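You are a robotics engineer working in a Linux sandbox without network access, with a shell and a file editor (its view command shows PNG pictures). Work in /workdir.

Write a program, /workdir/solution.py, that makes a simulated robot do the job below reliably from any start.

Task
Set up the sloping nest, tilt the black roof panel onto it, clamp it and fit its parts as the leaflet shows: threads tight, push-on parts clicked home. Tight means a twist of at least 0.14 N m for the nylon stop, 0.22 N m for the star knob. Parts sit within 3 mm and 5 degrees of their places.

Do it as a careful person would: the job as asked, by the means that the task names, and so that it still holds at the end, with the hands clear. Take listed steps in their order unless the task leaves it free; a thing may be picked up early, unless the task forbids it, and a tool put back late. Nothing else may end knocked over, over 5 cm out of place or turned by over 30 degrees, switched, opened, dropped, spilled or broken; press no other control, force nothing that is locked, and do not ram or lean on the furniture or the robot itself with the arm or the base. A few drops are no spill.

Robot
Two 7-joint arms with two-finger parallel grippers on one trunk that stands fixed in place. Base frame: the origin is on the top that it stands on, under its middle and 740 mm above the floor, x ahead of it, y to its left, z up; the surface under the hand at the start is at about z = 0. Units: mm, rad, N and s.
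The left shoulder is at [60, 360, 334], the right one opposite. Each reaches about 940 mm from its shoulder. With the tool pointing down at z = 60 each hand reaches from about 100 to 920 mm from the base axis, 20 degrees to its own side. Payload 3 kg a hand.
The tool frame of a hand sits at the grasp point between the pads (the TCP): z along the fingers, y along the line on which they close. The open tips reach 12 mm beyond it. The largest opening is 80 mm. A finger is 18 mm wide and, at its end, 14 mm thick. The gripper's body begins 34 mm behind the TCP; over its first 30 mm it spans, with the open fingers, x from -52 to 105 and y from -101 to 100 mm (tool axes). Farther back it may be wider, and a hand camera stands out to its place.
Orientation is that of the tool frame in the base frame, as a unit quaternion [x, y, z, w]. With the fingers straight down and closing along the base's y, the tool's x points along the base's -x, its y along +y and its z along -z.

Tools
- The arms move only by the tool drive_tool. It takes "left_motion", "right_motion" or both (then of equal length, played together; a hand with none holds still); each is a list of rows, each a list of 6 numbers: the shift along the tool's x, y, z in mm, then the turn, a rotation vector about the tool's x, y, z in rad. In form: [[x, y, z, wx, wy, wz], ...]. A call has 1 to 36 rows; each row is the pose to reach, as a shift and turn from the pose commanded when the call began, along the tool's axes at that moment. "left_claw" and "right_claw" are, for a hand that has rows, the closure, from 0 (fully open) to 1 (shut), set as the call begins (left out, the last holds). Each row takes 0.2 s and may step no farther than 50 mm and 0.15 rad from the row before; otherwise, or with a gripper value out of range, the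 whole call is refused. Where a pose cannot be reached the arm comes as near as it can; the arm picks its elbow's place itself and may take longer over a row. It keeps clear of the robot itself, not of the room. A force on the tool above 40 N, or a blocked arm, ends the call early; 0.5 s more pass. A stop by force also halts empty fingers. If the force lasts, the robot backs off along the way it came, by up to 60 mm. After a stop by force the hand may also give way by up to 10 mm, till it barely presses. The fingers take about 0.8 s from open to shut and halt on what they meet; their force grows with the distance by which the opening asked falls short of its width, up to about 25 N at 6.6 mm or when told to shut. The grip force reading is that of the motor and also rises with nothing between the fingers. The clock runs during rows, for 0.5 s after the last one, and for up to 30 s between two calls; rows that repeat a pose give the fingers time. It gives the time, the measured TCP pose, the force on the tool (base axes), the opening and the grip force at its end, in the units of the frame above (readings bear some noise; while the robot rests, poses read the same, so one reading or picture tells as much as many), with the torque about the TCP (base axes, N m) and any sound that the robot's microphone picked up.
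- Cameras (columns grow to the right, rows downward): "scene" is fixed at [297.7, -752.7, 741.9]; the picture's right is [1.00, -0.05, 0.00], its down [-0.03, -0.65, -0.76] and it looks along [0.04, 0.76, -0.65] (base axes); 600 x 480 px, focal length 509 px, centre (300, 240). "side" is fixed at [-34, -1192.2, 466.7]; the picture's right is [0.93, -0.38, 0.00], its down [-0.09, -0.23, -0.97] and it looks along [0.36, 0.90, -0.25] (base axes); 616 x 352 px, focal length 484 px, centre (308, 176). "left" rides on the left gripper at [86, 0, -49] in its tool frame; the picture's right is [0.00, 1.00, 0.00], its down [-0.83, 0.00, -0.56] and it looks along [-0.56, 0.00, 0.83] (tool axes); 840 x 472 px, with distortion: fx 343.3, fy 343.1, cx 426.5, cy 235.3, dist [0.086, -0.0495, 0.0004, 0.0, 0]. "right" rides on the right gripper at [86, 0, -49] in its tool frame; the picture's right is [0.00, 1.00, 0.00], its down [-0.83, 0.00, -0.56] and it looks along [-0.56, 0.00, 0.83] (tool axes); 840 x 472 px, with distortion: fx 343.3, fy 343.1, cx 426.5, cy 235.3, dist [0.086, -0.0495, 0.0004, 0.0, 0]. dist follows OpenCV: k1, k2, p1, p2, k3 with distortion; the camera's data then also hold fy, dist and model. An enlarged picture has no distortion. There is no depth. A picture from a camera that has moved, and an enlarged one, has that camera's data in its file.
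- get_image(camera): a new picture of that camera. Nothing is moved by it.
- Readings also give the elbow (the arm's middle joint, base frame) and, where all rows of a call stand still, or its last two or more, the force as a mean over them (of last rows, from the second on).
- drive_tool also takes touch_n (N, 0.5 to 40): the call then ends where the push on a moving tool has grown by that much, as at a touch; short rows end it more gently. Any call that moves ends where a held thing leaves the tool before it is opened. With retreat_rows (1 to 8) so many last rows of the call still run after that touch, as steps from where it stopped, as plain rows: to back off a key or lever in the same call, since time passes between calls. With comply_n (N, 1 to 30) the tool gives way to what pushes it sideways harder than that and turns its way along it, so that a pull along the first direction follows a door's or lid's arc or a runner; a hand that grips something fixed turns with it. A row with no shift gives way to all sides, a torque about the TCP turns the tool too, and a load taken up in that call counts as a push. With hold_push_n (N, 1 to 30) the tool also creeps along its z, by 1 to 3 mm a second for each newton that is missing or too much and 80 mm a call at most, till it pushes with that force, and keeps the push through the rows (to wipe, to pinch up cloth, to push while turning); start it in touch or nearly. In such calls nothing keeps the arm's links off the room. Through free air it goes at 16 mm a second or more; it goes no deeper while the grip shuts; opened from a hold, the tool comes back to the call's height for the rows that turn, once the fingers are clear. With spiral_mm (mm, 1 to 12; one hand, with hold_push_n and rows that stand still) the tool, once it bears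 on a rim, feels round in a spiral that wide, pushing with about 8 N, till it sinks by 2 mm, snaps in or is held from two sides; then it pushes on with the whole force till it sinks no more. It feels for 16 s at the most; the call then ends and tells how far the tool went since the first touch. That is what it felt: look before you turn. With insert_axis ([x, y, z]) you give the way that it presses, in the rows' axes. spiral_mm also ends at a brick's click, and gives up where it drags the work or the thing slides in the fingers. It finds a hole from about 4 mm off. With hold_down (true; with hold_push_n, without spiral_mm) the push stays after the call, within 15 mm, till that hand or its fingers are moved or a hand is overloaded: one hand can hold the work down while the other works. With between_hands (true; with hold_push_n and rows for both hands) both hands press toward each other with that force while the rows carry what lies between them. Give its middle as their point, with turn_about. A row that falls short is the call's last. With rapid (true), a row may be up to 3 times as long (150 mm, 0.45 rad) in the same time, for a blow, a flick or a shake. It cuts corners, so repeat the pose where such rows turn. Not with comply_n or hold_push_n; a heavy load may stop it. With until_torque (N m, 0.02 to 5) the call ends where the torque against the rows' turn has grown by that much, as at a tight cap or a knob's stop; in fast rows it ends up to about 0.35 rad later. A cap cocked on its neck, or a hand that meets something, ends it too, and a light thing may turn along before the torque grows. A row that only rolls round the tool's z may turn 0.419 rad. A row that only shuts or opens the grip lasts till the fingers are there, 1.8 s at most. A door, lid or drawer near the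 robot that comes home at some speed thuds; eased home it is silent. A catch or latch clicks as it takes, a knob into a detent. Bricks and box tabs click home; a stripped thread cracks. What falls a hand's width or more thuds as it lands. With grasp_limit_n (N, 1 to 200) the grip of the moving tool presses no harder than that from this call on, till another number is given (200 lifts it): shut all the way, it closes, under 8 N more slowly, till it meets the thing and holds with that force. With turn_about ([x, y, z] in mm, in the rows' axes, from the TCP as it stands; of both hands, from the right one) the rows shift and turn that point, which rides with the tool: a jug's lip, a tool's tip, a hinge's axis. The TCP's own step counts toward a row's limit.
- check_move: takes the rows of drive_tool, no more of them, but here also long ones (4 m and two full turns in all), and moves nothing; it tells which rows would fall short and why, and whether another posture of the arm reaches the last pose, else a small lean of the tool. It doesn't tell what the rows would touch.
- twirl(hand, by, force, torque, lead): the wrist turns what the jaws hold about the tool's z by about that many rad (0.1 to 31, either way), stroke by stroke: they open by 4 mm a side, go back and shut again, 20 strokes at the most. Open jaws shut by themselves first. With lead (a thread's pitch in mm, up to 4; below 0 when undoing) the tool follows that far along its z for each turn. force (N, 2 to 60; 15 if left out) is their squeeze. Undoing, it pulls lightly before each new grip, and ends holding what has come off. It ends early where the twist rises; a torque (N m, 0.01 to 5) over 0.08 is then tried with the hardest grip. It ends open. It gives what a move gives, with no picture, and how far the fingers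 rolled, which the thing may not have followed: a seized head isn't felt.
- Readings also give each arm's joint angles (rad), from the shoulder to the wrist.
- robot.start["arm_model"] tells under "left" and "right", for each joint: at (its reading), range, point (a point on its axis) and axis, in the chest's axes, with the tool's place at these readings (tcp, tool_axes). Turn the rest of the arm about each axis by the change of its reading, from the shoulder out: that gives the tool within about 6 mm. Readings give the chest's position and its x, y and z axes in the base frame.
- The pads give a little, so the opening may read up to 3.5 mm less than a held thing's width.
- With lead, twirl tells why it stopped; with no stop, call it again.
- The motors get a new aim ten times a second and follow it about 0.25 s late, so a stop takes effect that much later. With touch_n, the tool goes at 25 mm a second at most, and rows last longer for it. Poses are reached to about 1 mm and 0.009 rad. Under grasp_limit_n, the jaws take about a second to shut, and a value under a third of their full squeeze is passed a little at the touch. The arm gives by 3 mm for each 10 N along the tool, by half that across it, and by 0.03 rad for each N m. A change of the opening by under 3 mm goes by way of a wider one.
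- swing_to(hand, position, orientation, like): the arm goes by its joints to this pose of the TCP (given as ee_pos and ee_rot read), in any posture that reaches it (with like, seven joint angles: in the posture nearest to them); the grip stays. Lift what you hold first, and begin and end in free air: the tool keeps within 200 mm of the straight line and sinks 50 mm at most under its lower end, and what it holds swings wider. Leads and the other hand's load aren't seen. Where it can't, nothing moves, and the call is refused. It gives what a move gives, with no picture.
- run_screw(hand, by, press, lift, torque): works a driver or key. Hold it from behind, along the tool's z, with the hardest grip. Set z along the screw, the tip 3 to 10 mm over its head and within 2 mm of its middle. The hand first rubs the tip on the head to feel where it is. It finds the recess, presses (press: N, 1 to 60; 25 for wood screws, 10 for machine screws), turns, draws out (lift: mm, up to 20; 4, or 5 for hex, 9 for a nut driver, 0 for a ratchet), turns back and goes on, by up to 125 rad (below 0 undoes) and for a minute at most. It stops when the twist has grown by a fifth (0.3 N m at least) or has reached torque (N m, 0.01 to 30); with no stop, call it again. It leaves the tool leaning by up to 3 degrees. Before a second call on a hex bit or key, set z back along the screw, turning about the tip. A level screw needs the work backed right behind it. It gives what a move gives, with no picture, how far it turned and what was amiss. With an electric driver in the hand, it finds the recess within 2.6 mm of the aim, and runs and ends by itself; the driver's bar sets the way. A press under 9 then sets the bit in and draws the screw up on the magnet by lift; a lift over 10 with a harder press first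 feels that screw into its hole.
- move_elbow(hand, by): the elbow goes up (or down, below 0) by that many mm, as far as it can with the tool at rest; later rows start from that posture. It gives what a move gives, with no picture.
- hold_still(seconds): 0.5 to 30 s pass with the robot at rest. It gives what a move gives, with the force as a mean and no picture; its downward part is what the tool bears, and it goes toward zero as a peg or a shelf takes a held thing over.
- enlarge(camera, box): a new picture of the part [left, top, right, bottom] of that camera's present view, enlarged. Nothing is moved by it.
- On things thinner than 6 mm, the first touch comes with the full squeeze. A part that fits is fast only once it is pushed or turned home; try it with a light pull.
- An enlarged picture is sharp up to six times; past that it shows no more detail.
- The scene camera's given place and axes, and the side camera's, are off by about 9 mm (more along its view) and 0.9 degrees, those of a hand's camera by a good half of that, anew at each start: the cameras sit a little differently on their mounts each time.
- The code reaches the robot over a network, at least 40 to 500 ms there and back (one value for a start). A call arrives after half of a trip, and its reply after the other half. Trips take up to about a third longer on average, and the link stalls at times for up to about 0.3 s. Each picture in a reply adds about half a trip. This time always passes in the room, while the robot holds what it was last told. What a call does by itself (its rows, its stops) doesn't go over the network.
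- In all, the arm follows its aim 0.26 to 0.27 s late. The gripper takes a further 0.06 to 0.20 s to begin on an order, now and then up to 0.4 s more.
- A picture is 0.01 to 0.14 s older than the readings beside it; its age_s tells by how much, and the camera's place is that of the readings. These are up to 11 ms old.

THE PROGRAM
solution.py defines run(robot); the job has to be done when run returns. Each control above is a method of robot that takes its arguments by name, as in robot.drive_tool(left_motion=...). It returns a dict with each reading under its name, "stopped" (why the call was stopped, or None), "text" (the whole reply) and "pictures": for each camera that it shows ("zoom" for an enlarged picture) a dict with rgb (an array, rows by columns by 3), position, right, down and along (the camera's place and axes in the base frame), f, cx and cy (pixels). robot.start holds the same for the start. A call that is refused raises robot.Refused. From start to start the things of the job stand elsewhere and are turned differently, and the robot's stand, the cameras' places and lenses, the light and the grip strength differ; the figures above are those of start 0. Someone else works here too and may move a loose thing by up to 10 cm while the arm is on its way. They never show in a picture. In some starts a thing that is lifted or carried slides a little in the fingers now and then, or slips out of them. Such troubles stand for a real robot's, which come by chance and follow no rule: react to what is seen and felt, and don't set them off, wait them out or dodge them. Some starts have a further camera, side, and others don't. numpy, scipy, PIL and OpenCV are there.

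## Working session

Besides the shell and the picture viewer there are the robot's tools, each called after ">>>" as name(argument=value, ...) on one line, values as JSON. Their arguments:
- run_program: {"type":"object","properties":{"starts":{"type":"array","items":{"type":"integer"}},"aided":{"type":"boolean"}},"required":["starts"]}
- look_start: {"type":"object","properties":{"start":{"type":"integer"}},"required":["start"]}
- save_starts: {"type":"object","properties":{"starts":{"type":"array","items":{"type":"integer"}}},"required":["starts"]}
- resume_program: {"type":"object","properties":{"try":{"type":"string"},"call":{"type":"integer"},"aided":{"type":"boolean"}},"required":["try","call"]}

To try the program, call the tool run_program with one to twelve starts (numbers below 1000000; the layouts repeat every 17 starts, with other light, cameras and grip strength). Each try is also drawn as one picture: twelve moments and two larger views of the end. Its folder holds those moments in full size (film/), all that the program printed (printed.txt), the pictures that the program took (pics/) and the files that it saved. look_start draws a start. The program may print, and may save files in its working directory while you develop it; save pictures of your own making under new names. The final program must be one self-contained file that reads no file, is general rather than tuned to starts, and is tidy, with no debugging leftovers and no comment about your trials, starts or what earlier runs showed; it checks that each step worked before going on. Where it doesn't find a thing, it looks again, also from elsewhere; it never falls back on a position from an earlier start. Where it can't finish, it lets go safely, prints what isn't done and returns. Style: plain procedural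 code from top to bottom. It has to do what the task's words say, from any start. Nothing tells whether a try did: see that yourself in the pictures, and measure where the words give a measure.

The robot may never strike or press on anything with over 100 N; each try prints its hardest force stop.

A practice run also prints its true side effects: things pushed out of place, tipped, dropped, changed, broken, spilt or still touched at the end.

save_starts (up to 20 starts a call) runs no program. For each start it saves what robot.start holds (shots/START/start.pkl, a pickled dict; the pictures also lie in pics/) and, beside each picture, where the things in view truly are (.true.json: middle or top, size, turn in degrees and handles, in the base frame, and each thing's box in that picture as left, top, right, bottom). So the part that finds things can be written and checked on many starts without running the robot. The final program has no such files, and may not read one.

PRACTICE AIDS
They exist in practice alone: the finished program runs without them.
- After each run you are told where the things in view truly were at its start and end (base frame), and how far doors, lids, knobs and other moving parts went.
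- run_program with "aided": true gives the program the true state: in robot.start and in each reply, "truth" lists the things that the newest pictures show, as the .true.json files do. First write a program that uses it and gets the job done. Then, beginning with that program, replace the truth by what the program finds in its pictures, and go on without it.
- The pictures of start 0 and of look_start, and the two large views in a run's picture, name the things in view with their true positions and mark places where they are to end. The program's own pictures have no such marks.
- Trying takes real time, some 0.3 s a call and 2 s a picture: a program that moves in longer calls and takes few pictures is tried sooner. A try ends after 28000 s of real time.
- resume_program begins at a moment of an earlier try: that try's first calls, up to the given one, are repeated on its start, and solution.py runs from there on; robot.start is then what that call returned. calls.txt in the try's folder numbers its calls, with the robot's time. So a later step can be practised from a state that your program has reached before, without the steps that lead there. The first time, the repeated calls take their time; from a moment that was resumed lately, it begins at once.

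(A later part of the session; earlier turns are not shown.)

```bash
cd /workdir && sed -n 1001,1470p solution.py
```

```text
    """At which points a picture has a part's colour, edges all round and, if so expected, the bench near by."""
    size = KINDS[kind]["shape"]["size"]
    maps, scale = edge_maps(picture), picture["f"] / (picture["eye"][2, 3] - middles[:, 2].mean())
    hopeful = ((np.maximum(maps[:4], maps[4:]).min(0) < min(size, 20) * scale)
               & (cv2.blur(tinted(picture, KINDS[kind]["colour"]), (15, 15)) > 0.35))
    if on_bench:
        hopeful &= cv2.blur(tinted(picture, BENCH_COLOUR), (int(3 * size * scale),) * 2) > 0.2
    return sample(picture, hopeful, middles) & in_frame(picture, project(picture, middles))


def sightings(kind, poses, surface, extent, pictures):
    """Where on a surface the pictures show a part in one of some poses, with how well each matches."""
    form, (x, y, z), on_bench = KINDS[kind]["shape"], surface[:3, :3].T, surface[2, 3] == 0
    rise = z * moved(poses[0], form["middle"])[2]
    middles = surface[:3, 3] + grid(x, extent[0], y, extent[1], 3) + rise
    hopes = np.array([promising(kind, middles, picture, on_bench) for picture in pictures])
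    middles, hopes = middles[hopes.any(0)], hopes[:, hopes.any(0)]
    steepness = np.array([unit(picture["eye"][:3, 3] - middles)[:, 2] * in_sight(picture, middles, large_screens())
                          * in_frame(picture, project(picture, middles), 15) for picture in pictures])
    chosen = np.flatnonzero(hopes[steepness.argmax(0), np.arange(len(middles))] & steepness.any(0))
    tiles = np.floor(middles[chosen] / 48) @ (1000, 1, 0)
    found = []
    for tile in np.unique(tiles):
        i = chosen[tiles == tile]
        centre = i[len(i) // 2]
        views = [pictures[k] for k in np.argsort(-steepness[:, centre])[:3] if steepness[k, centre] > 0]
        guesses = likely_poses(form, frame(surface[:3, :3], middles[centre] - rise) @ poses,
                               middles[i] - middles[centre], views[0], 2.5, 4, large_screens()[:1], least=0.45)
        if guesses:
            screens = screens_at(middles[centre])
            guesses = likely_poses(form, guesses, grid(x, 4, y, 4, 0.8), views[0], 1, 3, screens)
            pose, match = fit_part(kind, guesses, views, (5, 5, 0.02, 0.02, 0.02, 10), surface, screens, 0.4)
            if match > 0.35:
                around = circle(form["size"] + 10, 0)["corners"] + moved(pose, form["middle"])
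                trust = min(1.0, share_tinted(views, BENCH_COLOUR, around, screens) / 0.65) if on_bench else 0.8
                shown = max(in_sight(view, moved(pose, form["cloud"]), screens).mean() for view in views)
                found.append(dict(kind=kind, pose=pose, match=match * shown * trust))
    return found


def missing():
    """The kinds of the parts whose whereabouts are not known, once for each part."""
    kinds = [kind for kind, _ in NEST_STEPS + CLAMP_STEPS + PANEL_STEPS]
    for part in job["loose"] + job["fitted"]:
        kinds.remove(part["kind"])
    return kinds


def overlap(part, known):
    """Whether a part would lie in a known one; if their colours differ, it may have nudged that one a little."""
    spec, known_spec = KINDS[part["kind"]], KINDS[known["kind"]]
    points = moved(inv(known["pose"]) @ part["pose"], spec["shape"]["inner"])
    depth = 0 if spec["colour"] == known_spec["colour"] else 5
    return any(outside(body, points).min() < -depth for body in known_spec["shape"]["solids"])


def discover(pictures, strays):
    """Adds to the loose parts those missing ones that the pictures show, the large ones first.

    Without strays it takes only those that plainly stand upright on the bench.
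    """
    for kind in sorted(set(missing()), key=lambda kind: (-np.ptp(KINDS[kind]["shape"]["cloud"][:, 0]), kind)):
        cases = product(attitudes(kind), surfaces()) if strays else [(attitudes(kind)[0], surfaces()[-1])]
        found = [part for poses, surface in cases for part in sightings(kind, poses, *surface, pictures)
                 if part["match"] > (0.38 if strays else 0.52)]
        for part in sorted(found, key=lambda part: -part["match"] - 0.08 * (part["pose"][2, 2] > 0.99)):
            if kind in missing() and not any(overlap(part, known) for known in job["loose"] + job["fitted"]):
                job["loose"].append(part)


def survey():
    """Looks for the missing parts: where one was lost, then over the bench from high up, from nearer and wider."""
    nest = job["nest"][:3, 3] * (1, 1, 0)
    usual = nest + [(-190, 130, 0), (-190, -130, 0), (-190, -390, 0), (-20, -400, 0), (130, -350, 0)]
    wider = nest + [(-230, 300, 0), (-60, 420, 0), (130, 380, 0), (-300, 0, 0), (-60, -580, 0), (250, -480, 0)]
    edges = nest + [(300, 450, 0), (60, 580, 0), (-200, 560, 0), (310, -350, 0), (100, -600, 0)]
    nearby = [] if job["lost_at"] is None else [job["lost_at"] * (1, 1, 0)]
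    job["lost_at"], pictures = None, []
    for places, views in ((nearby, [(380, (-70, 60)), (240, (0, 0))]), (usual, [(400, (0, 0))]),
                          (usual, [(300, (-30, -60))]), (wider, [(400, (0, 0))]), (edges, [(380, (-60, 0))])):
        if missing() and len(places):
            pictures += filter(None, [look_down(place, *view) for place, view in product(places, views)])
            if pictures and len(missing()) > 4:
                discover(pictures, strays=False)
            if pictures:
                discover(pictures, strays=True)


def fit_panel(guesses, pictures, freedom):
    screens = [(NEST["solids"], job["nest"], -0.5)]
    screens += [(KINDS[part["kind"]]["shape"]["solids"], part["pose"], 0.5) for part in job["fitted"]]
    return best_fit(PANEL, guesses, pictures, freedom, spans=(10, 6, 4, 3, 2), screens=screens)


def panel_scores(rows, picture, blur):
    """How dark a picture is on the panel in some poses (shift, tilt, heading), and how near its edges are in pixels."""
    axes = Rotation.from_rotvec(rows[:, 3:] * (1, 1, 0)) * Rotation.from_rotvec(rows[:, 3:] * (0, 0, 1))
    pixels, onward, skin = (project(picture, points @ axes.inv().as_matrix() + rows[:, None, :3]) for points in (
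        PANEL_LINES["point"], PANEL_LINES["point"] + PANEL_LINES["way"], PANEL_SKIN))
    (u, v), (skin_u, skin_v) = (np.moveaxis(np.round(spots * in_frame(picture, spots)[..., None]).astype(int), -1, 0)
                                for spots in (pixels, skin))
    dx, dy = np.moveaxis(onward - pixels, -1, 0)
    misses = edge_maps(picture)[np.round(np.arctan2(-dx, dy) * 8 / np.pi).astype(int) % 8, v, u]
    dark = (picture["rgb"][skin_v, skin_u, 1] < 0.65 * job["grey"][picture["hand"]][1]) & (skin_u > 0)
    return dark.mean(1) * ((u > 0) / (1 + (np.minimum(misses, 99) / blur) ** 2)).mean(1)


def fit_fallen_panel(place, picture):
    """Fits a panel that lies near a place at any slant; it scatters poses, then again round the best ones."""
    middle, spread = np.r_[place[:2, 3], 100, 0, 0, 0], np.array([170, 170, 100, 0.8, 0.8, np.pi])
    rows = middle + spread * job["dice"].uniform(-1, 1, (40, 4000, 6))
    for share in np.geomspace(0.12, 0.005, 24):
        best = np.array([some[panel_scores(some, picture, 2 + 100 * share).argmax()] for some in rows])
        rows = job["dice"].normal(best[:, None], np.outer(np.linspace(0, share, 300), spread * (1, 1, 3, 4, 4, 0.4)))
        rows = np.clip(rows, middle - spread, middle + spread)
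    guesses = [from_row(row * (1, 1, 1, 1, 1, 0)) @ from_row(row * (0, 0, 0, 0, 0, 1))
               for row in best[np.argsort(-panel_scores(best, picture, 2))[:4]]]
    for step in (5, 2.5, 1, 0):
        pose, support = fit_panel(guesses, [picture], (10, 10, 10, 5, 5, 5))
        guesses = [pose @ turn("xyz", angles) for angles in product((0, -step, step), (0, -step, step), (0, 180))]
    facing = unit(moved(inv(pose), picture["eye"][:3, 3]))[2] > 0.6  # seen edge on, it matches any dark strip
    return pose, support * facing * in_sight(picture, moved(pose, PANEL["cloud"]), []).mean()


def find_panel():
    """Locates the panel, on its bearers left of the nest, on the nest or fallen between them."""
    bearers = shift(*job["nest"][:2, 3], BEARER_HEIGHT)
    for place in (bearers @ shift(-35, 355, 0), job["nest"] @ PANEL_PLACE, bearers @ shift(-120, 200, 0),
                  bearers @ shift(0, 450, 0), bearers @ shift(-120, 400, 0), bearers @ shift(90, 330, 0)):
        picture = look_down(place[:3, 3], 400)
        if picture:
            poses = [place @ turn("z", heading) for heading in range(0, 360, 5)]
            guesses = likely_poses(PANEL, poses, grid(place[:3, 0], 150, place[:3, 1], 150, 5), picture, 4, 4)
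            pose, support = fit_panel(guesses, [picture], (10, 10, 5, 2, 2, 5))
            if support < 0.68:
                pose, support = fit_fallen_panel(place, picture)
            if support >= 0.68:
                job["panel"], job["bearers"] = pose, job.get("bearers", pose)
                return
    raise RuntimeError("the roof panel was not found")


# ---------------------------------------------------------------- planning a grasp

SPARE = 10  # how much wider than a part the fingers open
SPARE_CRAMPED = 6
ON_END = turn("x", -90)  # a motor on its side is too long to span, so it is stood on its end first
BARRED = 1000  # the least cost of a way that is not open
# Twists of the upper arm and the forearm: relaxed, with the elbow swung aside, and with the wrist flipped over.
RELAXED = [(0, 0)]
SWUNG = RELAXED + [(0.7, 0), (1.3, 0), (-0.7, 0)]
CONTORTED = SWUNG + [(0, 2.6), (0.5, 2.6), (-0.5, -2.6)]


def hover(pose):
    """Where the tool waits and looks before it goes down to a pose."""
    return shift(*40 * ground(pose[:3, 3])[:3, 2]) @ pose @ shift(0, 0, -30)


def hover_over(kind, place):
    """Where a held part waits before it goes into its place."""
    return shift(0, 0, 25) @ place @ shift(0, 0, KINDS[kind]["entry"] + 10)


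def grasp_on(kind, yaw=0, tilt=0, height=0):
    """The tool's pose in the frame of a part that it holds."""
    y, heights = KINDS[kind]["grip"]
    return shift(0, y, max(height, heights[0] + min(abs(tilt) / 7, 3))) @ turn("z", 90 + yaw) @ turn("y", 180 + tilt)


def yaw_of(grasp):
    return np.degrees(np.arctan2(-grasp[1, 1], -grasp[0, 1]))


def askew(grasp):
    """Whether the fingers hold a part otherwise than by its sides."""
    return abs(grasp[2, 1]) > 0.15


def load_box(kind, grasp):
    """The x, y and z ranges that a held part takes up in the tool's frame."""
    points = moved(inv(grasp), KINDS[kind]["shape"]["point"])
    return np.c_[points.min(0), points.max(0)].ravel()


def load_of(kind, grasp):
    """A close box round a held part, and its pose in the tool's frame."""
    axes = turn("z", yaw_of(grasp))
    return load_box(kind, axes), inv(grasp) @ axes


def width_of(kind, grasp):
    return np.ptp(load_box(kind, grasp)[2:4])


def suits_hand(kind, grasp):
    """Whether a stout section of a part lies between the pads, and all of it clear of the gripper's body."""
    form, quarter = KINDS[kind]["shape"], width_of(kind, grasp) / 4
    between = moved(grasp, [(0, -quarter, 6), (0, quarter, 6)])
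    return (min(outside(body, between).max() for body in form["solids"]) < 1
            and box_gaps(HAND_BODY, moved(inv(grasp), form["cloud"])).min() > 3)


def finger_gap(part, goal, width):
    """How near the open fingers come to a part on their way in to a goal."""
    cloud, way_in = moved(part["pose"], KINDS[part["kind"]]["shape"]["cloud"]), (hover(goal) - goal)[:3, 3]
    passed = np.concatenate([cloud - share * way_in for share in (0, 0.12, 0.25, 0.4)])
    return box_gaps(finger_boxes(width)[:2], moved(inv(goal), passed)).min()


def off_ground(pose):
    """A tool pose lifted as far as the fingertips need to clear the surface under them."""
    surface = ground(pose[:3, 3])
    lowest = moved(inv(surface) @ pose, [(-9, 0, 12), (9, 0, 12)])[:, 2].min()
    return shift(*surface[:3, 2] * max(0, 2.5 - lowest)) @ pose


def way_gap(goal, start, width, around):
    """The least gap that a hand leaves on its way in to a goal, up to 20 mm."""
    gap = 20
    for share in (0, 0.3, 0.6, 1, 0.15, 0.45, 0.8):
        if gap > 1.5:
            gap = min(gap, hand_gap(goal + share * (start - goal), width, around, tips=2.5))
    return gap


def approaches(hand, goals, hovers, width, ignored=None, manners=SWUNG):
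    """For ways in from hovering poses to goals: the posture to hover in, and the way's cost."""
    goals, hovers, around = np.array(goals), np.array(hovers), surroundings(ignored)
    gaps = np.array([way_gap(*way, around) for way in zip(goals, hovers, np.broadcast_to(width, len(goals)))])
    best, costs = np.zeros((len(goals), 7)), 2.0 * BARRED - gaps
    for manner in manners:
        i = np.flatnonzero((gaps > 1.5) & (costs > 1.5))
        if len(i):
            postures, slack = postures_for(hand, hovers[i], manner)
            finals, final_slack = solve(hand, goals[i], postures)
            others = parked(other(hand), wrist_of(goals[i]))
            room = np.minimum(arm_gaps(hand, postures, others, around), arm_gaps(hand, finals, others, around))
            slack = np.where(np.abs(finals - postures).max(1) < 0.8, np.minimum(slack, final_slack), -1)
            cost = (12 / np.clip(room, 1, 40) + 0.15 / np.clip(slack, 0.01, 0.5) + 0.8 * norm(manner)
                    + 0.05 * np.abs(postures - joints(hand)).max(1))
            lack = np.maximum(1.5 - room, 0) + 200 * np.maximum(0.04 - slack, 0)
            cost = np.where(lack > 0, BARRED + lack, cost)
            better = cost < costs[i]
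            best[i[better]], costs[i[better]] = postures[better], cost[better]
    return best, costs + 10 / np.maximum(gaps, 1)


def taking(hand, part, goals, width, manners=SWUNG):
    """The approaches to tool poses on the bench; those like one that has failed cost more."""
    postures, costs = approaches(hand, goals, [hover(goal) for goal in goals], width, part, manners)
    return postures, costs + [repeats(hand, goal) for goal in goals]


def placing(hand, kind, places, grasps):
    """The approaches to places with a part in some grasps; for a thread, a cramped hand or wrist costs more."""
    goals = [place @ grasp for place, grasp in zip(places, grasps)]
    hovers = [hover_over(kind, place) @ grasp for place, grasp in zip(places, grasps)]
    width = width_of(kind, grasps[0]) + SPARE
    postures, costs = approaches(hand, goals, hovers, width)
    if "torque" in KINDS[kind]:
        squared = [place @ shift(0, 0, 3) @ grasp_on(kind, yaw_of(grasp)) for place, grasp in zip(places, grasps)]
        (screwing, slack), around = solve(hand, squared, postures), surroundings()
        costs += 3 * (np.abs(screwing[:, 5]) < 0.3) + 4 * (slack < 0.15)
        costs += [8 * (hand_gap(pose, width, around, tips=2.5) < 6) for pose in squared]
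    return postures, costs + [repeats(hand, goal) for goal in goals]


def repeats(hand, goal):
    return sum(3 for by, pose in job["failed"] if by == hand and np.less(apart(goal, pose), (25, 22)).all())


def plan_direct(parts, place, most=10):
    """The best way, if any costs less than most, to take one of some parts straight to a place."""
    kind, best = parts[0]["kind"], None
    alike, heights = KINDS[kind]["alike"], KINDS[kind]["grip"][1]
    yaws = sorted({(yaw + flip) % 360 for yaw in alike for flip in (0, 180)})
    for tilt, height, hand in product((0, -15, 15, -30, 30), heights, HANDS):
        extra = abs(tilt) / 30 + 0.4 * heights.index(height) + effort(hand, place[:3, 3]) / 1000
        if most < extra + 3:
            continue
        grasps = [grasp_on(kind, yaw, tilt, height) for yaw in yaws]
        width = width_of(kind, grasps[0]) + SPARE
        ends = placing(hand, kind, [place] * len(yaws), grasps)[1]
        ends = extra + np.array([min(ends[yaws.index((yaw + step) % 360)] for step in alike) for yaw in yaws])
        for part in parts:
            if part["pose"][2, 2] > 0.7 and ends.min() + 1.1 < most:
                postures, costs = taking(hand, part, [part["pose"] @ grasp for grasp in grasps], width)
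                i = np.argmin(costs + ends)
                if costs[i] + ends[i] < most:
                    most = costs[i] + ends[i]
                    best = dict(part=part, hand=hand, grasp=grasps[i], skew=np.eye(4), width=width,
                                posture=postures[i], direct=True)
    return best


def level_in(part):
    """The axes of the surface under a part, at the part's middle and in its frame."""
    return inv(part["pose"]) @ frame(ground(middle_of(part))[:3, :3], middle_of(part))


def holds(part, by_sides):
    """Frames in a part along whose y the fingers can close as it lies: across its sides, or its ends and corners."""
    kind, level = part["kind"], level_in(part)
    yaws = sorted({(yaw + quarter) % 360 for yaw in KINDS[kind]["alike"] for quarter in (0, 90, 180, 270)})
    frames = ([grasp_on(kind, yaw) @ DOWN for yaw in yaws] if by_sides
              else [level @ turn("z", heading) for heading in range(0, 360, 10)])
    return [hold for hold in frames
            if abs(hold[:3, 1] @ level[:3, 2]) < 0.14 and width_of(kind, hold) < 80 - SPARE_CRAMPED]


def drawn_grasp(part, frames, draw):
    """The grasp for some drawn numbers, and its skew: how far out of square the fingers are until they shut."""
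    hold, (tilt, higher, along, roll, twist) = frames[int(draw[0])], draw[1:]
    along *= np.abs(load_box(part["kind"], hold)[:2]).min()
    grasp = hold @ shift(along, 0, higher + min(abs(tilt) / 7, 3)) @ turn("y", 180 + tilt)
    return inv(part["pose"]) @ off_ground(part["pose"] @ grasp), turn("xz", (roll, twist))


def plan_any(part, by_sides, rounds):
    """The best way, if any, to take a part at all; it draws grasps at random, then again round the best ones."""
    kind, frames, best, least = part["kind"], holds(part, by_sides), None, BARRED
    top = np.eye(4) if by_sides else level_in(part) if holds(part, True) else inv(ON_END)  # what is to be up next
    heights, least_tilt = KINDS[kind]["grip"][1], max(0, lean(top, level_in(part)) - 50)
    tipped, lowest, tilt_cost = (180, -heights[0] - 7, 0.15) if least_tilt else (53, 0, 0.05)
    highest, aside = (heights[-1] + 2 - heights[0], 0.35) if by_sides else (8, 1.3)
    low, high = np.array([(-tipped, tipped), (lowest, highest), (-aside, aside), (-12, 12), (-10, 10)]).T
    for hand in sorted(HANDS, key=lambda hand: effort(hand, middle_of(part))):
        if not frames or least < 5:
            break
        draws = np.c_[job["dice"].integers(len(frames), size=900), job["dice"].uniform(low, high, (900, 5))]
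        for _ in range(rounds):
            grasps, skews = np.array([drawn_grasp(part, frames, draw) for draw in draws]).swapaxes(0, 1)
            usable = [lean(part["pose"] @ grasp, DOWN) < 55 and suits_hand(kind, grasp) for grasp in grasps]
            if not any(usable):
                break
            draws, grasps, skews = draws[usable], grasps[usable], skews[usable]
            goals, widths = part["pose"] @ grasps @ skews, [width_of(kind, grasp) + SPARE_CRAMPED for grasp in grasps]
            postures, costs = taking(hand, part, goals, widths, CONTORTED)
            costs += np.abs(draws[:, 2:]) @ (0.12, 1.5, 0.06, 0.04) - 0.07 * draws[:, 2]
            costs += [tilt_cost * (lean(grasp, top @ DOWN) - least_tilt) + (width - 30) / (40 if by_sides else 5)
                      + 2 * max(0, 1.5 - finger_gap(part, goal, width))
                      for grasp, goal, width in zip(grasps, goals, widths)]
            i = np.argmin(costs)
            if costs[i] < least:
                least = costs[i]
                best = dict(part=part, hand=hand, grasp=grasps[i], skew=skews[i], width=widths[i],
                            posture=postures[i], direct=False)
            if costs[i] < 6:
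                break
            draws = draws[np.argsort(costs)]
            best_of_each_hold = np.sort(np.unique(draws[:, 0], return_index=True)[1])
            draws = np.repeat(np.r_[draws[:8], draws[best_of_each_hold[:14]]], 8, 0)
            scatter = np.outer(np.arange(len(draws)) % 8 / 5, (5, 1.5, 0.14, 3, 5))
            draws[:, 1:] = np.clip(job["dice"].normal(draws[:, 1:], scatter), low, high)
    return best


def plan_pick(parts, place):
    """How to take one of some parts straight to its place, or else to set it down first, or a part that hems it in."""
    def distance(known):
        return min(norm(middle_of(known) - middle_of(part)) for part in parts)

    neighbours = sorted((known for known in job["loose"] if 0 < distance(known) < 110), key=distance)
    plan = plan_direct(parts, place)
    for some, rounds in ((parts, 6), (parts, 30), (neighbours, 6), (parts, 40)):
        for by_sides, part in product((True, False), some):
            plan = plan or plan_any(part, by_sides, rounds)
    return plan


def open_spots():
    """Some places on the bench, far apart, that have room around them and that both hands reach well."""
    spots, taken = grid((1, 0, 0), 240, (0, 1, 0), 420, 20) + (400, -120, 0), surroundings()[0] * (1, 1, 0)
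    room = np.array([norm(taken - spot, axis=1).min() for spot in spots])
    x, y, _ = moved(NEST_RISE @ inv(job["nest"]), spots).T
    merit = np.where((room < 45) | ((x > -140) & (y > -240)), -np.inf, np.minimum(room, 120))
    for hand in HANDS:
        distance = norm(spots[:, :2] - job["arm"][hand]["point"][0, :2], axis=1)
        merit -= 0.7 * np.abs(distance - np.clip(distance, 340, 720))
    chosen = []
    while len(chosen) < 5 and merit.max() > -np.inf:
        chosen.append(spots[merit.argmax()])
        merit[norm(spots - chosen[-1], axis=1) < 70] = -np.inf
    return chosen


def releases(kind, grasp):
    """Ways to let a held part go, upright first: its pose then, perhaps leaning a little, and the one it drops into."""
    if askew(grasp):
        poses = [resting(kind, turn("y", 180 + tilt) @ inv(grasp)) for tilt in (0, -15, 15, -30, 30, -45, 45)]
        poses.sort(key=lambda pose: round(moved(pose, KINDS[kind]["shape"]["middle"])[2]))
        return [(pose, pose) for pose in [resting(kind, ON_END)] * (kind == "motor") + poses]
    tilt, ways = lean(grasp, DOWN), []
    axis = np.copysign(1, grasp[2, 0]) * grasp[:3, 1]  # tipping the part about it brings the hand upright
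    for quarter, share in product((0, 90, 180), (0, 0.3, 0.6)):
        rest = resting(kind, from_row(np.r_[0, 0, 0, -np.radians(quarter) * axis]))
        points = moved(rest, KINDS[kind]["shape"]["point"])
        footing = np.ptp(points[points[:, 2] < 1] @ np.cross(axis, (0, 0, 1)))
        safe = share * min(50, np.degrees(np.arctan(footing / points[:, 2].max())))
        if safe <= abs(tilt - quarter) < safe + 70:
            angle = quarter + np.sign(tilt - quarter) * safe
            ways.append((resting(kind, from_row(np.r_[0, 0, 0, -np.radians(angle) * axis])), rest))
    return ways


def can_right(part, grasp):
    """Whether a hand could take a part that is laid down from a grasp by its sides and near its top, to turn it up."""
    tilt, (up_x, up_y) = lean(part["pose"], np.eye(4)) - 48, part["pose"][2, :2]
    yaw = np.degrees(np.arctan2(up_x, -up_y)) if askew(grasp) else yaw_of(grasp)
    grasps = [grasp_on(part["kind"], yaw + flip, side * tilt) for flip, side in product((0, 180), (-1, 1))]
    goals, width = [off_ground(part["pose"] @ grasp) for grasp in grasps], width_of(part["kind"], grasps[0]) + SPARE
    return any(taking(hand, None, goals, width)[1].min() < 6 for hand in HANDS)


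def plan_rest(hand, kind, grasp, place):
    """How, if at all, to set a held part down for a better grasp: the part as it will lie, tool pose and posture."""
    fallback, spots, cloud = None, open_spots(), surroundings()[0]
    for release, rest in releases(kind, grasp):
        for spot in spots:
            seats = [shift(*spot) @ turn("z", heading) for heading in range(0, 360, 30)]
            goals = [off_ground(seat @ release @ grasp) for seat in seats]
            postures, costs = taking(hand, None, goals, width_of(kind, grasp) + SPARE)
            usable = [i for i in np.argsort(costs) if costs[i] < 8
                      and box_gaps([load_box(kind, np.eye(4))], moved(inv(seats[i] @ rest), cloud)).min() > 15]
            for i in usable[:1 if len(KINDS[kind]["alike"]) > 2 else None]:
                part = dict(kind=kind, pose=seats[i] @ rest)
                fallback = fallback or (part, goals[i], postures[i])
                if place is None or (plan_direct([part], place, 8) if rest[2, 2] > 0.7 else can_right(part, grasp)):
                    return part, goals[i], postures[i]
        if fallback:
            break
    return fallback


def plan_strokes(hand, kind, place):
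    """The turns about a stud, from as its part is held, between which the hand has room; None if it has all round."""
    arm, around, rolls = job["arm"][hand], surroundings(), np.arange(-180, 181, 15)
    goals = np.array([place @ turn("z", -roll) @ grasp_on(kind) for roll in rolls])
    seeds = joints(hand) + np.outer(np.radians(rolls), np.eye(7)[6]) * (arm["axis"][6] @ arm["tool"][:3, 2])
    postures, slack = solve(hand, goals, seeds)
    room = np.minimum(arm_gaps(hand, postures, joints(other(hand)), around),
                      [hand_gap(goal, width_of(kind, grasp_on(kind)) + SPARE, around, tips=2.5) for goal in goals])
    if room[slack > 0].min(initial=99) > min(6, room.max() - 1) and (slack > 0.1).mean() > 0.75:
        return None
    room = np.where(np.abs(postures - seeds)[:, 6] < 2, np.minimum(room, 60 * slack), -99)
    for least, steps in ((6, 8), (6, 4), (2, 4), (-np.inf, 2)):
        spans = [room[i:i + steps + 1].min() for i in range(len(rolls) - steps)]
        first = np.argmax(np.minimum(spans, 20) - np.abs(rolls[:-steps]) / 100)
        if spans[first] > least:
            break
    return rolls[first], rolls[first + steps]


# ---------------------------------------------------------------- taking and carrying a part

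def forget(part):
    job["loose"] = [known for known in job["loose"] if known is not part]


def bore_seen(pose, picture, screens):
    """Whether a picture shows a dark bore in a part's underside: 1 or -1, and 0 if that side is hidden."""
    middle, rim, border = (moved(pose, circle(radius, 0)["corners"]) for radius in (2, 5.6, 7))
    if unit(moved(inv(pose), picture["eye"][:3, 3]))[2] > -0.3 or not in_sight(picture, border, screens).all():
        return 0
    middle_tone, rim_tone = (np.median(sample(picture, picture["tone"], ring)) for ring in (middle, rim))
    return 1 if rim_tone - middle_tone > 15 else -1


def confirm(part, picture):
```

```bash
cd /workdir && sed -n 1471,1927p solution.py
```

```text
    """A loose part's pose as a near picture shows it, perhaps end for end; None if it is no longer there."""
    kind, screens = part["kind"], screens_at(middle_of(part), part)
    form = KINDS[kind]["shape"]
    if in_sight(picture, moved(part["pose"], form["cloud"]), screens).mean() < 0.3:
        return part["pose"]
    pivot = part["pose"] @ level_in(part)
    spin = 0 if KINDS[kind]["alike"] is ROUND and abs(lean(part["pose"], pivot) - 90) > 80 else 15
    freedom = (3, 3, 0.02, 0.02, 0.02, spin / 2 + 0.01)
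    poses = [pivot @ turn("z", angle) @ inv(pivot) @ part["pose"] for angle in range(-spin, spin + 1, 3)]
    guesses = likely_poses(form, poses, grid(pivot[:3, 0], 8, pivot[:3, 1], 8, 0.8), picture, 0.8, 2, screens)
    pose, match = fit_part(kind, guesses + [part["pose"]], [picture], freedom, pivot, screens)
    reverse, reverse_match = fit_part(kind, [pose @ shift(0, 0, 2 * form["middle"][2]) @ DOWN], [picture], freedom,
                                      pivot, screens)
    if max(match, reverse_match) < 0.45:
        return None
    if kind in ("rest pad", "nylon stop", "rail buffer"):  # their ends differ by little but the bore
        match += 0.4 * (bore_seen(pose, picture, screens) - bore_seen(reverse, picture, screens))
    return reverse if reverse_match > match + 0.08 else pose


def pick(plan):
    """Takes a loose part as planned and lifts it; tells whether it is in the hand."""
    part, hand, aim = plan["part"], plan["hand"], plan["grasp"] @ plan["skew"]
    planned = part["pose"]
    make_room(hand, planned @ aim)
    set_fingers(hand, plan["width"])
    if not travel(hand, plan["posture"]) or not can_reach(hand, planned @ aim):
        job["failed"].append((hand, planned @ aim))
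        return False
    pose = confirm(part, photograph(hand))
    if pose is not None:
        part["pose"], goal = pose, pose @ aim
        if lean(planned, pose) > 90:
            job["failed"].append((hand, planned @ aim))
            return False
        reach(hand, hover(goal), 2)
        if (drive(hand, goal + 0.45 * (hover(goal) - goal), 5, touch_n=6) and drive(hand, goal, 5, touch_n=6)
                and reach(hand, goal, touch_n=6)):
            set_fingers(hand, 0)
        drive(hand, hover(goal), 10)
    forget(part)
    if not holding(hand):
        job["failed"].append((hand, planned @ aim))
        job["lost_at"] = middle_of(part)
    return holding(hand)


def in_hand(hand, kind, grasp):
    """The grasp on a held part, corrected by what the hand's camera shows."""
    form, now = KINDS[kind]["shape"], tool(hand)
    expected = now @ inv(grasp)
    picture = photograph(hand, np.concatenate([moved(expected, form["cloud"]) + slid * now[:3, 2] for slid in (0, 25)]))
    poses = [now @ turn("y", tilt) @ inv(grasp) for tilt in range(-48, 49, 4)]
    guesses = likely_poses(form, poses, grid(now[:3, 0], 24, now[:3, 2], 24, 1) + 14 * now[:3, 2], picture, 0.7, 4)
    pose, match = fit_part(kind, guesses + [expected], [picture], (2, 0.5, 2, 0.5, 4, 0.5), now, [])
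    if match < 0.45:
        return grasp
    square = shift(*moved(pose - expected, form["middle"])) @ expected
    square, square_match = fit_part(kind, [square, expected], [picture], (2, 0.5, 2, 0.05, 0.05, 0.05), now, [])
    if match - square_match < 0.35 - apart(pose, expected)[1] / 80:  # a slight tilt hardly shows from this side
        pose = square
    sight = unit(moved(pose, form["middle"]) - picture["eye"][:3, 3])  # a small shift along it is mostly error
    return inv(shift(*-0.7 * sight * np.clip(moved(pose - expected, form["middle"]) @ sight, -2.5, 2.5)) @ pose) @ now


def carry(hand, kind, grasp, place):
    """Brings a held part over its place; gives the place turned as the part will go in, or None."""
    places = [place @ turn("z", step) for step in KINDS[kind]["alike"]]
    for _ in range(3):
        postures, costs = placing(hand, kind, places, [grasp] * len(places))
        i = np.argmin(costs)
        if costs[i] >= BARRED:
            break
        make_room(hand, places[i] @ grasp)
        if travel(hand, postures[i], load_of(kind, grasp)) and can_reach(hand, places[i] @ grasp):
            return places[i]
        if not holding(hand):
            break
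        job["failed"].append((hand, places[i] @ grasp))
    return None


def set_down(hand, kind, grasp, place):
    """Stands a held part on a free spot of the bench, from where it can be taken better; tells whether it did."""
    for _ in range(4):
        grasp = in_hand(hand, kind, grasp)
        plan = plan_rest(hand, kind, grasp, place)
        if plan is None:
            break
        part, goal, posture = plan
        make_room(hand, goal)
        arrived = travel(hand, posture, load_of(kind, grasp))
        if arrived and drive(hand, shift(0, 0, 25) @ goal, 5, touch_n=4):
            drive(hand, shift(0, 0, -6) @ goal, 2.5, touch_n=3)
        if not holding(hand):
            return False
        if arrived:
            set_fingers(hand, opening(hand) + 2 * SPARE)
            drive(hand, hover(tool(hand)), 12)
            job["loose"].append(part)
            return True
        job["failed"].append((hand, goal))
    raise RuntimeError(f"no spot was found to set the {kind} down")


# ---------------------------------------------------------------- fitting a part

def height_over(place, pose):
    return (inv(place) @ pose)[2, 3]


def insert(hand, kind, grasp, place):
    """Lowers a held part into its place and pushes it home; tells whether it went in."""
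    spec, held = KINDS[kind], inv(grasp)
    axis, deep = (-held[:3, 2]).tolist(), spec["entry"] - 3.5 if "torque" in spec else 2.5
    snaps = job["heard"]["snap"]
    if not reach(hand, place @ shift(0, 0, spec["entry"] + 4) @ grasp, 0.8, 5, touch_n=6):
        return False
    drive(hand, place @ shift(0, 0, -2) @ grasp, 2, touch_n=4)
    for push in (dict(hold_push_n=10), dict(hold_push_n=12), dict(hold_push_n=18, spiral_mm=4), dict(hold_push_n=24)):
        if not holding(hand) or height_over(place, tool(hand) @ held) < -8:
            break
        if "spiral_mm" not in push or height_over(place, tool(hand) @ held) > deep:
            if "held from two sides" in stay(hand, 10, insert_axis=axis, **push)["text"]:
                deep += 3
        if job["heard"]["snap"] > snaps if "snaps" in spec else height_over(place, tool(hand) @ held) < deep:
            return norm((inv(place) @ tool(hand) @ held)[:2, 3]) < 6
    return False


def as_held(hand, place):
    """A round part's place, turned so that the fingers close along its x."""
    return place @ turn("z", yaw_of(inv(place) @ tool(hand)))


def tighten(hand, kind, place):
    """Screws down the part under the open fingers until it twice withstands its torque; tells whether it did."""
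    spec, place, roll, turns, jolts, withstood = KINDS[kind], as_held(hand, place), 0, 0, 0, 0
    if norm(wrist_of(place @ grasp_on(kind)) - job["arm"][other(hand)]["point"][1]) < 150:  # beside the other shoulder
        make_room(hand, place @ grasp_on(kind))
    stroke = plan_strokes(hand, kind, place @ shift(0, 0, 3))
    first, last = stroke or (0, 720)
    while withstood < 2 and turns < 12 and jolts < 12:
        height = max(1, spec["entry"] - 4 - PITCH * turns) + 2 * (jolts % 3)
        *passed, goal = [place @ shift(0, 0, height) @ turn("z", -angle) @ grasp_on(kind)
                         for angle in np.linspace(roll, first, abs(roll - first) // 90 + 2)[1:]]
        if not (all(drive(hand, pose, 45) for pose in passed) and reach(hand, goal, 1.2, 45)):
            break
        text = command("twirl", hand=hand, by=0.5 if withstood else float(np.radians(last - first)), force=20,
                       torque=spec["torque"], lead=PITCH)["text"]
        if "hold nothing" in text:
            break
        if "passed its limit" in text or holding(hand):
            set_fingers(hand, width_of(kind, grasp_on(kind)) + SPARE)
            jolts += 1
        else:
            turns += (last - first) / 360
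        place, roll = (place, last) if stroke else (as_held(hand, place), 0)
        withstood = withstood + 1 if "rose to the torque" in text else 0
    return withstood == 2


def retighten(hand, kind, place):
    """Brings an open hand to a threaded part that sits on its stud, and tightens it; tells whether it did."""
    places = [place @ shift(0, 0, 25) @ turn("z", step) for step in ROUND]
    for grasp in (grasp_on(kind, tilt=tilt) for tilt in (0, -15, 15, -30, 30)):
        postures, costs = placing(hand, kind, places, [grasp] * len(places))
        over, posture = places[np.argmin(costs)], postures[np.argmin(costs)]
        if costs.min() > 9:
            continue
        make_room(hand, over @ grasp)
        set_fingers(hand, width_of(kind, grasp) + SPARE)
        if travel(hand, posture) and reach(hand, over @ shift(0, 0, 25) @ grasp):
            tight = drive(hand, over @ shift(0, 0, -18) @ grasp, 5, touch_n=6) and tighten(hand, kind, place)
            withdraw(hand, kind, place)
            return tight
    return False


def withdraw(hand, kind, place):
    """Draws the hand straight back from a place, and then up."""
    start = inv(place) @ tool(hand)
    drive(hand, place @ shift(0, 0, 30) @ start, 5)
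    drive(hand, hover_over(kind, place) @ shift(0, 0, 10) @ start, 12)


def aligned(pictures):
    """Wide pictures with their cameras' poses trimmed, so that a laid panel appears just where it is known to lie."""
    for picture in pictures if job["laid"] else []:
        pose, support = fit_panel([job["panel"]], [picture], (5, 5, 5, 2, 2, 2))
        if support > 0.6:
            picture["eye"] = job["panel"] @ inv(pose) @ picture["eye"]
    return pictures


def height_seen(part, pictures):
    """How far over its place some pictures show a part: 0 if it sits there, None if it is not there at all."""
    kind, place, screens = part["kind"], part["pose"], screens_at(middle_of(part), part)
    matches = {}
    for height in (0, 4, 7, 10, 13):
        guesses = [place @ shift(0, 0, height) @ turn("z", spin)
                   for spin in (range(0, 60, 10) if kind == "star knob" else (0,))]
        match = fit_part(kind, guesses, pictures, (1, 1, 0.05, 0.2, 0.2, 3), place, screens)[1]
        matches[height] = match - 0.15 * (height > 0)
    height = max(matches, key=matches.get)
    return height if matches[height] > 0.38 else None


def seated(kind, height):
    """Whether a part seen at some height is home; of a push-on part's last millimetres, its click tells more."""
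    return height in ((0, 4) if "snaps" in KINDS[kind] else (0,))


def fasten(hand, kind, grasp, place):
    """Fastens the part that a hand holds over its place and lets go; tells whether it felt as it should."""
    if kind == "rail slider":  # it goes in clear of the buffer and runs down the rail to it
        place = shift(*6 * job["panel"][:3, 0]) @ place
    for _ in range(3):
        seen = in_hand(hand, kind, grasp)
        if np.greater(apart(seen, grasp), (9, 15)).any():
            break
        if insert(hand, kind, seen, place):
            set_fingers(hand, width_of(kind, grasp) + SPARE)
            fast = "torque" not in KINDS[kind] or tighten(hand, kind, place)
            withdraw(hand, kind, place)
            return fast
        job["failed"].append((hand, place @ grasp))
        withdraw(hand, kind, place)
        if not holding(hand):
            break
    return False


def press(part):
    """Presses on the top of a fitted part with shut fingers."""
    spec = KINDS[part["kind"]]
    top = part["pose"] @ shift(0, spec["grip"][0] / 2, spec["shape"]["point"][:, 2].max())
    for tilt, hand in product((0, 15, -15), sorted(HANDS, key=lambda hand: effort(hand, top[:3, 3]))):
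        goals = [top @ turn("yz", (180 + tilt, yaw)) @ shift(0, 0, -12) for yaw in ROUND]
        postures, costs = taking(hand, part, goals, 0)
        goal, posture = goals[np.argmin(costs)], postures[np.argmin(costs)]
        if costs.min() > 8:
            continue
        make_room(hand, goal)
        set_fingers(hand, 0)
        if travel(hand, posture) and can_reach(hand, goal):
            reach(hand, shift(*8 * top[:3, 2]) @ goal, pace=5, touch_n=6)
            drive(hand, shift(*-4 * top[:3, 2]) @ goal, 2, touch_n=4)
            if unclicked() > 0:
                stay(hand, 8, hold_push_n=14, insert_axis=(-top[:3, 2] @ goal[:3, :3]).tolist())
            drive(hand, hover(goal), 6)
            break


def unclicked():
    """How many of the fitted push-on parts were heard to pop out, and not to snap in again."""
    return sum("snaps" in KINDS[part["kind"]] for part in job["fitted"]) - job["heard"]["snap"] + job["heard"]["pop"]


def press_home(point):
    """While a push-on part is out of its click, presses on those that lie open, the nearest to a point first."""
    covered = ["rest pad"] if job["laid"] else []
    for part in sorted(job["fitted"], key=lambda part: norm(middle_of(part) - point)):
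        if unclicked() > 0 and "snaps" in KINDS[part["kind"]] and part["kind"] not in covered:
            press(part)


def fit(kind, place):
    """Finds a part, brings it to its place, fastens it and sees that it sits there."""
    for _ in range(30):
        if job["lost_at"] is not None or not any(part["kind"] == kind for part in job["loose"]):
            survey()
        parts = [part for part in job["loose"] if part["kind"] == kind]
        plan = parts and plan_pick(parts, place)
        if not plan:
            raise RuntimeError(f"a {kind} " + ("lies where no hand can take it" if parts else "was not found"))
        if not pick(plan):
            continue
        hand, grasp = plan["hand"], plan["grasp"]
        turned = carry(hand, kind, grasp, place) if plan["direct"] else None
        fast = turned is not None and fasten(hand, kind, grasp, turned)
        if holding(hand):
            if set_down(hand, plan["part"]["kind"], grasp, place if plan["part"]["kind"] == kind else None):
                continue
        elif turned is not None:
            part = dict(kind=kind, pose=turned)
            height = height_seen(part, [photograph(hand, moved(turned, KINDS[kind]["shape"]["cloud"]))])
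            if height != 0:
                height = height_seen(part, aligned(nest_views()))
            if height is not None and not fast and "torque" in KINDS[kind]:
                if not (retighten(other(hand), kind, turned) or retighten(hand, kind, turned)):
                    raise RuntimeError(f"a {kind} could not be tightened")
                fast, height = True, height_seen(part, aligned(nest_views()))
            if fast and seated(kind, height):
                job["fitted"].append(part)
                press_home(middle_of(part))
                return
            if height is not None:
                job["loose"].append(dict(kind=kind, pose=turned @ shift(0, 0, height)))
                continue
        job["lost_at"] = tool(hand)[:3, 3]
    raise RuntimeError(f"a {kind} could not be fitted")


# ---------------------------------------------------------------- the panel

# One finger on the motor's dowel and one on the high edge: the firm hold that is nearest to the panel's middle.
PANEL_GRASP = shift(44, 19, 6.3) @ turn("y", 6) @ turn("z", -90) @ DOWN @ shift(0, 30.5, -12)
PANEL_WIDTH = 61


def panel_in_place(pictures):
    """Measures the panel's pose on the nest; tells whether it lies where it should."""
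    place = job["nest"] @ PANEL_PLACE
    pose, support = fit_panel([place], pictures, (5, 5, 5, 2, 2, 2))
    if support < 0.6:
        return False
    for part in job["fitted"][len(NEST_STEPS + CLAMP_STEPS):]:
        part["pose"] = pose @ inv(job["panel"]) @ part["pose"]
    job["panel"] = pose
    return np.less(apart(pose, place), (2.5, 1.5)).all()


def plan_panel():
    """A hand and a grasp that suit the panel both where it lies and on the nest, and the posture to begin in."""
    for manners, hand, flip in product((RELAXED, SWUNG), HANDS, (0, 180)):
        grasp = PANEL_GRASP @ turn("z", flip)
        goals = [pose @ grasp @ shift(0, 0, -15) for pose in (job["panel"], job["nest"] @ PANEL_PLACE)]
        postures, costs = taking(hand, PANEL, goals, PANEL_WIDTH + SPARE, manners)
        if np.less(costs, (BARRED, BARRED + 10)).all() and np.ptp(postures[:, 6]) < np.pi:
            return hand, grasp, postures[0]
    raise RuntimeError("the roof panel lies where no hand can take it")


def lift_panel(hand, grasp, posture):
    """Takes hold of the panel and lifts it a little; tells whether it is in the hand."""
    make_room(hand, job["nest"] @ PANEL_PLACE @ grasp)
    set_fingers(hand, PANEL_WIDTH + SPARE)
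    if not travel(hand, posture):
        raise RuntimeError("the roof panel is out of reach")
    pose, support = fit_panel([job["panel"]], [photograph(hand)], (2, 2, 1, 0.3, 0.3, 1))
    if support < 0.55 or not reach(hand, pose @ grasp @ shift(0, 0, -15), pace=5, touch_n=6):
        return False
    drive(hand, pose @ grasp @ shift(0, 0, 2), 1.5, touch_n=2.5)
    if apart(tool(hand), pose @ grasp)[0] < 3.5:
        set_fingers(hand, 0)
    if abs(opening(hand) - PANEL_WIDTH) > 3:
        return False
    return drive(hand, pose @ shift(0, 0, 15), 3, grasp) and holding(hand)


def carry_panel(hand, grasp):
    """Turns and tilts the held panel beside or above the nest, then brings it over the pads; tells whether it did."""
    start, nest = tool(hand) @ inv(grasp), job["nest"]
    aside, from_nest = nest @ shift(60, 430, 80), inv(nest) @ start
    if from_nest[1, 3] > 300:
        height = start[2, 3] + 100 - moved(start, PANEL["cloud"])[:, 2].min()
        way = [(frame(start[:3, :3], (*aside[:2, 3], height)), 10), (aside, 18), (nest @ shift(60, 0, 80), 14)]
    else:
        rise = max(0, 78 - moved(from_nest, PANEL["cloud"])[:, 2].min()) / nest[2, 2]
        way = [(shift(0, 0, rise) @ start, 5), (nest @ shift(30, 0, 80), 10)]
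    way.append((nest @ shift(6, 0, 72), 10))
    return all(drive(hand, pose, pace, grasp) and holding(hand) for pose, pace in way)


def lay_panel(hand, grasp):
    """Lowers the held panel between the clamp posts onto the pads and against the stops."""
    place, expected = job["nest"] @ PANEL_PLACE, tool(hand) @ inv(grasp)
    pose, support = fit_panel([expected], [photograph(hand, moved(expected, PANEL["cloud"]))], (2, 2, 2, 2, 2, 2))
    grasp = inv(pose) @ tool(hand) if support > 0.55 else grasp
    reach(hand, place @ shift(3, 0, 36) @ grasp, 0.7, 6)
    drive(hand, place @ shift(2.5, 0, 4), 3, grasp, touch_n=4)
    drive(hand, place @ shift(0.3, 0, 2), 1, grasp, touch_n=4)
    drive(hand, place @ shift(0, 0, -3), 1, grasp, touch_n=6)


def place_panel():
    """Tilts the panel onto the nest and sees that it lies against the stops."""
    for _ in range(6):
        hand, grasp, posture = plan_panel()
        carried = lift_panel(hand, grasp, posture) and carry_panel(hand, grasp)
        if carried:
            lay_panel(hand, grasp)
        elif holding(hand):
            lower(hand)
        set_fingers(hand, PANEL_WIDTH + SPARE)
        drive(hand, hover(tool(hand)), 12)
        if carried:
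            job["panel"] = job["nest"] @ PANEL_PLACE
            job["laid"] = panel_in_place(nest_views())
            if job["laid"]:
                return
        find_panel()
    raise RuntimeError("the roof panel could not be laid on the nest")


# ---------------------------------------------------------------- the job

def begin(robot):
    start = robot.start
    job.clear()
    job.update(robot=robot, readings=start, nest=None, panel=None, laid=False, loose=[], fitted=[], lost_at=None,
               heard=dict(snap=0, pop=0), grey={}, shut={}, failed=[], bumps=[], dice=np.random.default_rng(0),
               arm={hand: read_arm(start, hand) for hand in HANDS},
               mount_error={hand: np.eye(4) for hand in HANDS})
    job["mount"] = {hand: inv(tool(hand)) @ camera_pose(start["pictures"][hand]) for hand in HANDS}
    job["lens"] = {hand: dict(f=picture["f"], cx=picture["cx"], cy=picture["cy"], size=picture["rgb"].shape[1::-1])
                   for hand, picture in start["pictures"].items()}


def build():
    """Goes through the leaflet's steps, and looks the finished module over."""
    find_nest()
    calibrate()
    find_panel()
    survey()
    for kind, place in NEST_STEPS:
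        fit(kind, job["nest"] @ place)
    place_panel()
    for kind, place in CLAMP_STEPS:
        fit(kind, job["nest"] @ place)
    if not panel_in_place(nest_views()):
        raise RuntimeError("the roof panel shifted while it was clamped")
    for kind, place in PANEL_STEPS:
        fit(kind, job["panel"] @ place)
    pictures = nest_views()
    if not panel_in_place(pictures):
        raise RuntimeError("the roof panel shifted while its parts were fitted")
    if unclicked() > 0:
        raise RuntimeError("a push-on part popped out and did not click home again")
    pictures = aligned(pictures)
    for part in job["fitted"]:
        if part["kind"] != "rest pad" and not seated(part["kind"], height_seen(part, pictures)):
            raise RuntimeError(f"a {part['kind']} was not seen in its place at the last look")


def stand_clear(hand):
    """Puts down whatever a hand still holds, and takes the arm out of the way."""
    if holding(hand):
        lower(hand)
        set_fingers(hand, opening(hand) + 2 * SPARE)
        drive(hand, hover(tool(hand)), 12)
    if job["nest"] is not None:
        travel(hand, parked(hand, job["nest"][:3, 3])[0])


def run(robot):
    begin(robot)
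    try:
        build()
        print("The module is built.")
    except (RuntimeError, robot.Refused) as trouble:
        steps = NEST_STEPS + [("roof panel", PANEL_PLACE)] + CLAMP_STEPS + PANEL_STEPS
        remaining = [kind for kind, _ in steps[len(job["fitted"]) + job["laid"]:]]
        print(f"Not finished: {trouble}. Not fitted: {', '.join(remaining) or 'nothing'}.")
    for hand in sorted(HANDS, key=holding, reverse=True):
        stand_clear(hand)
```

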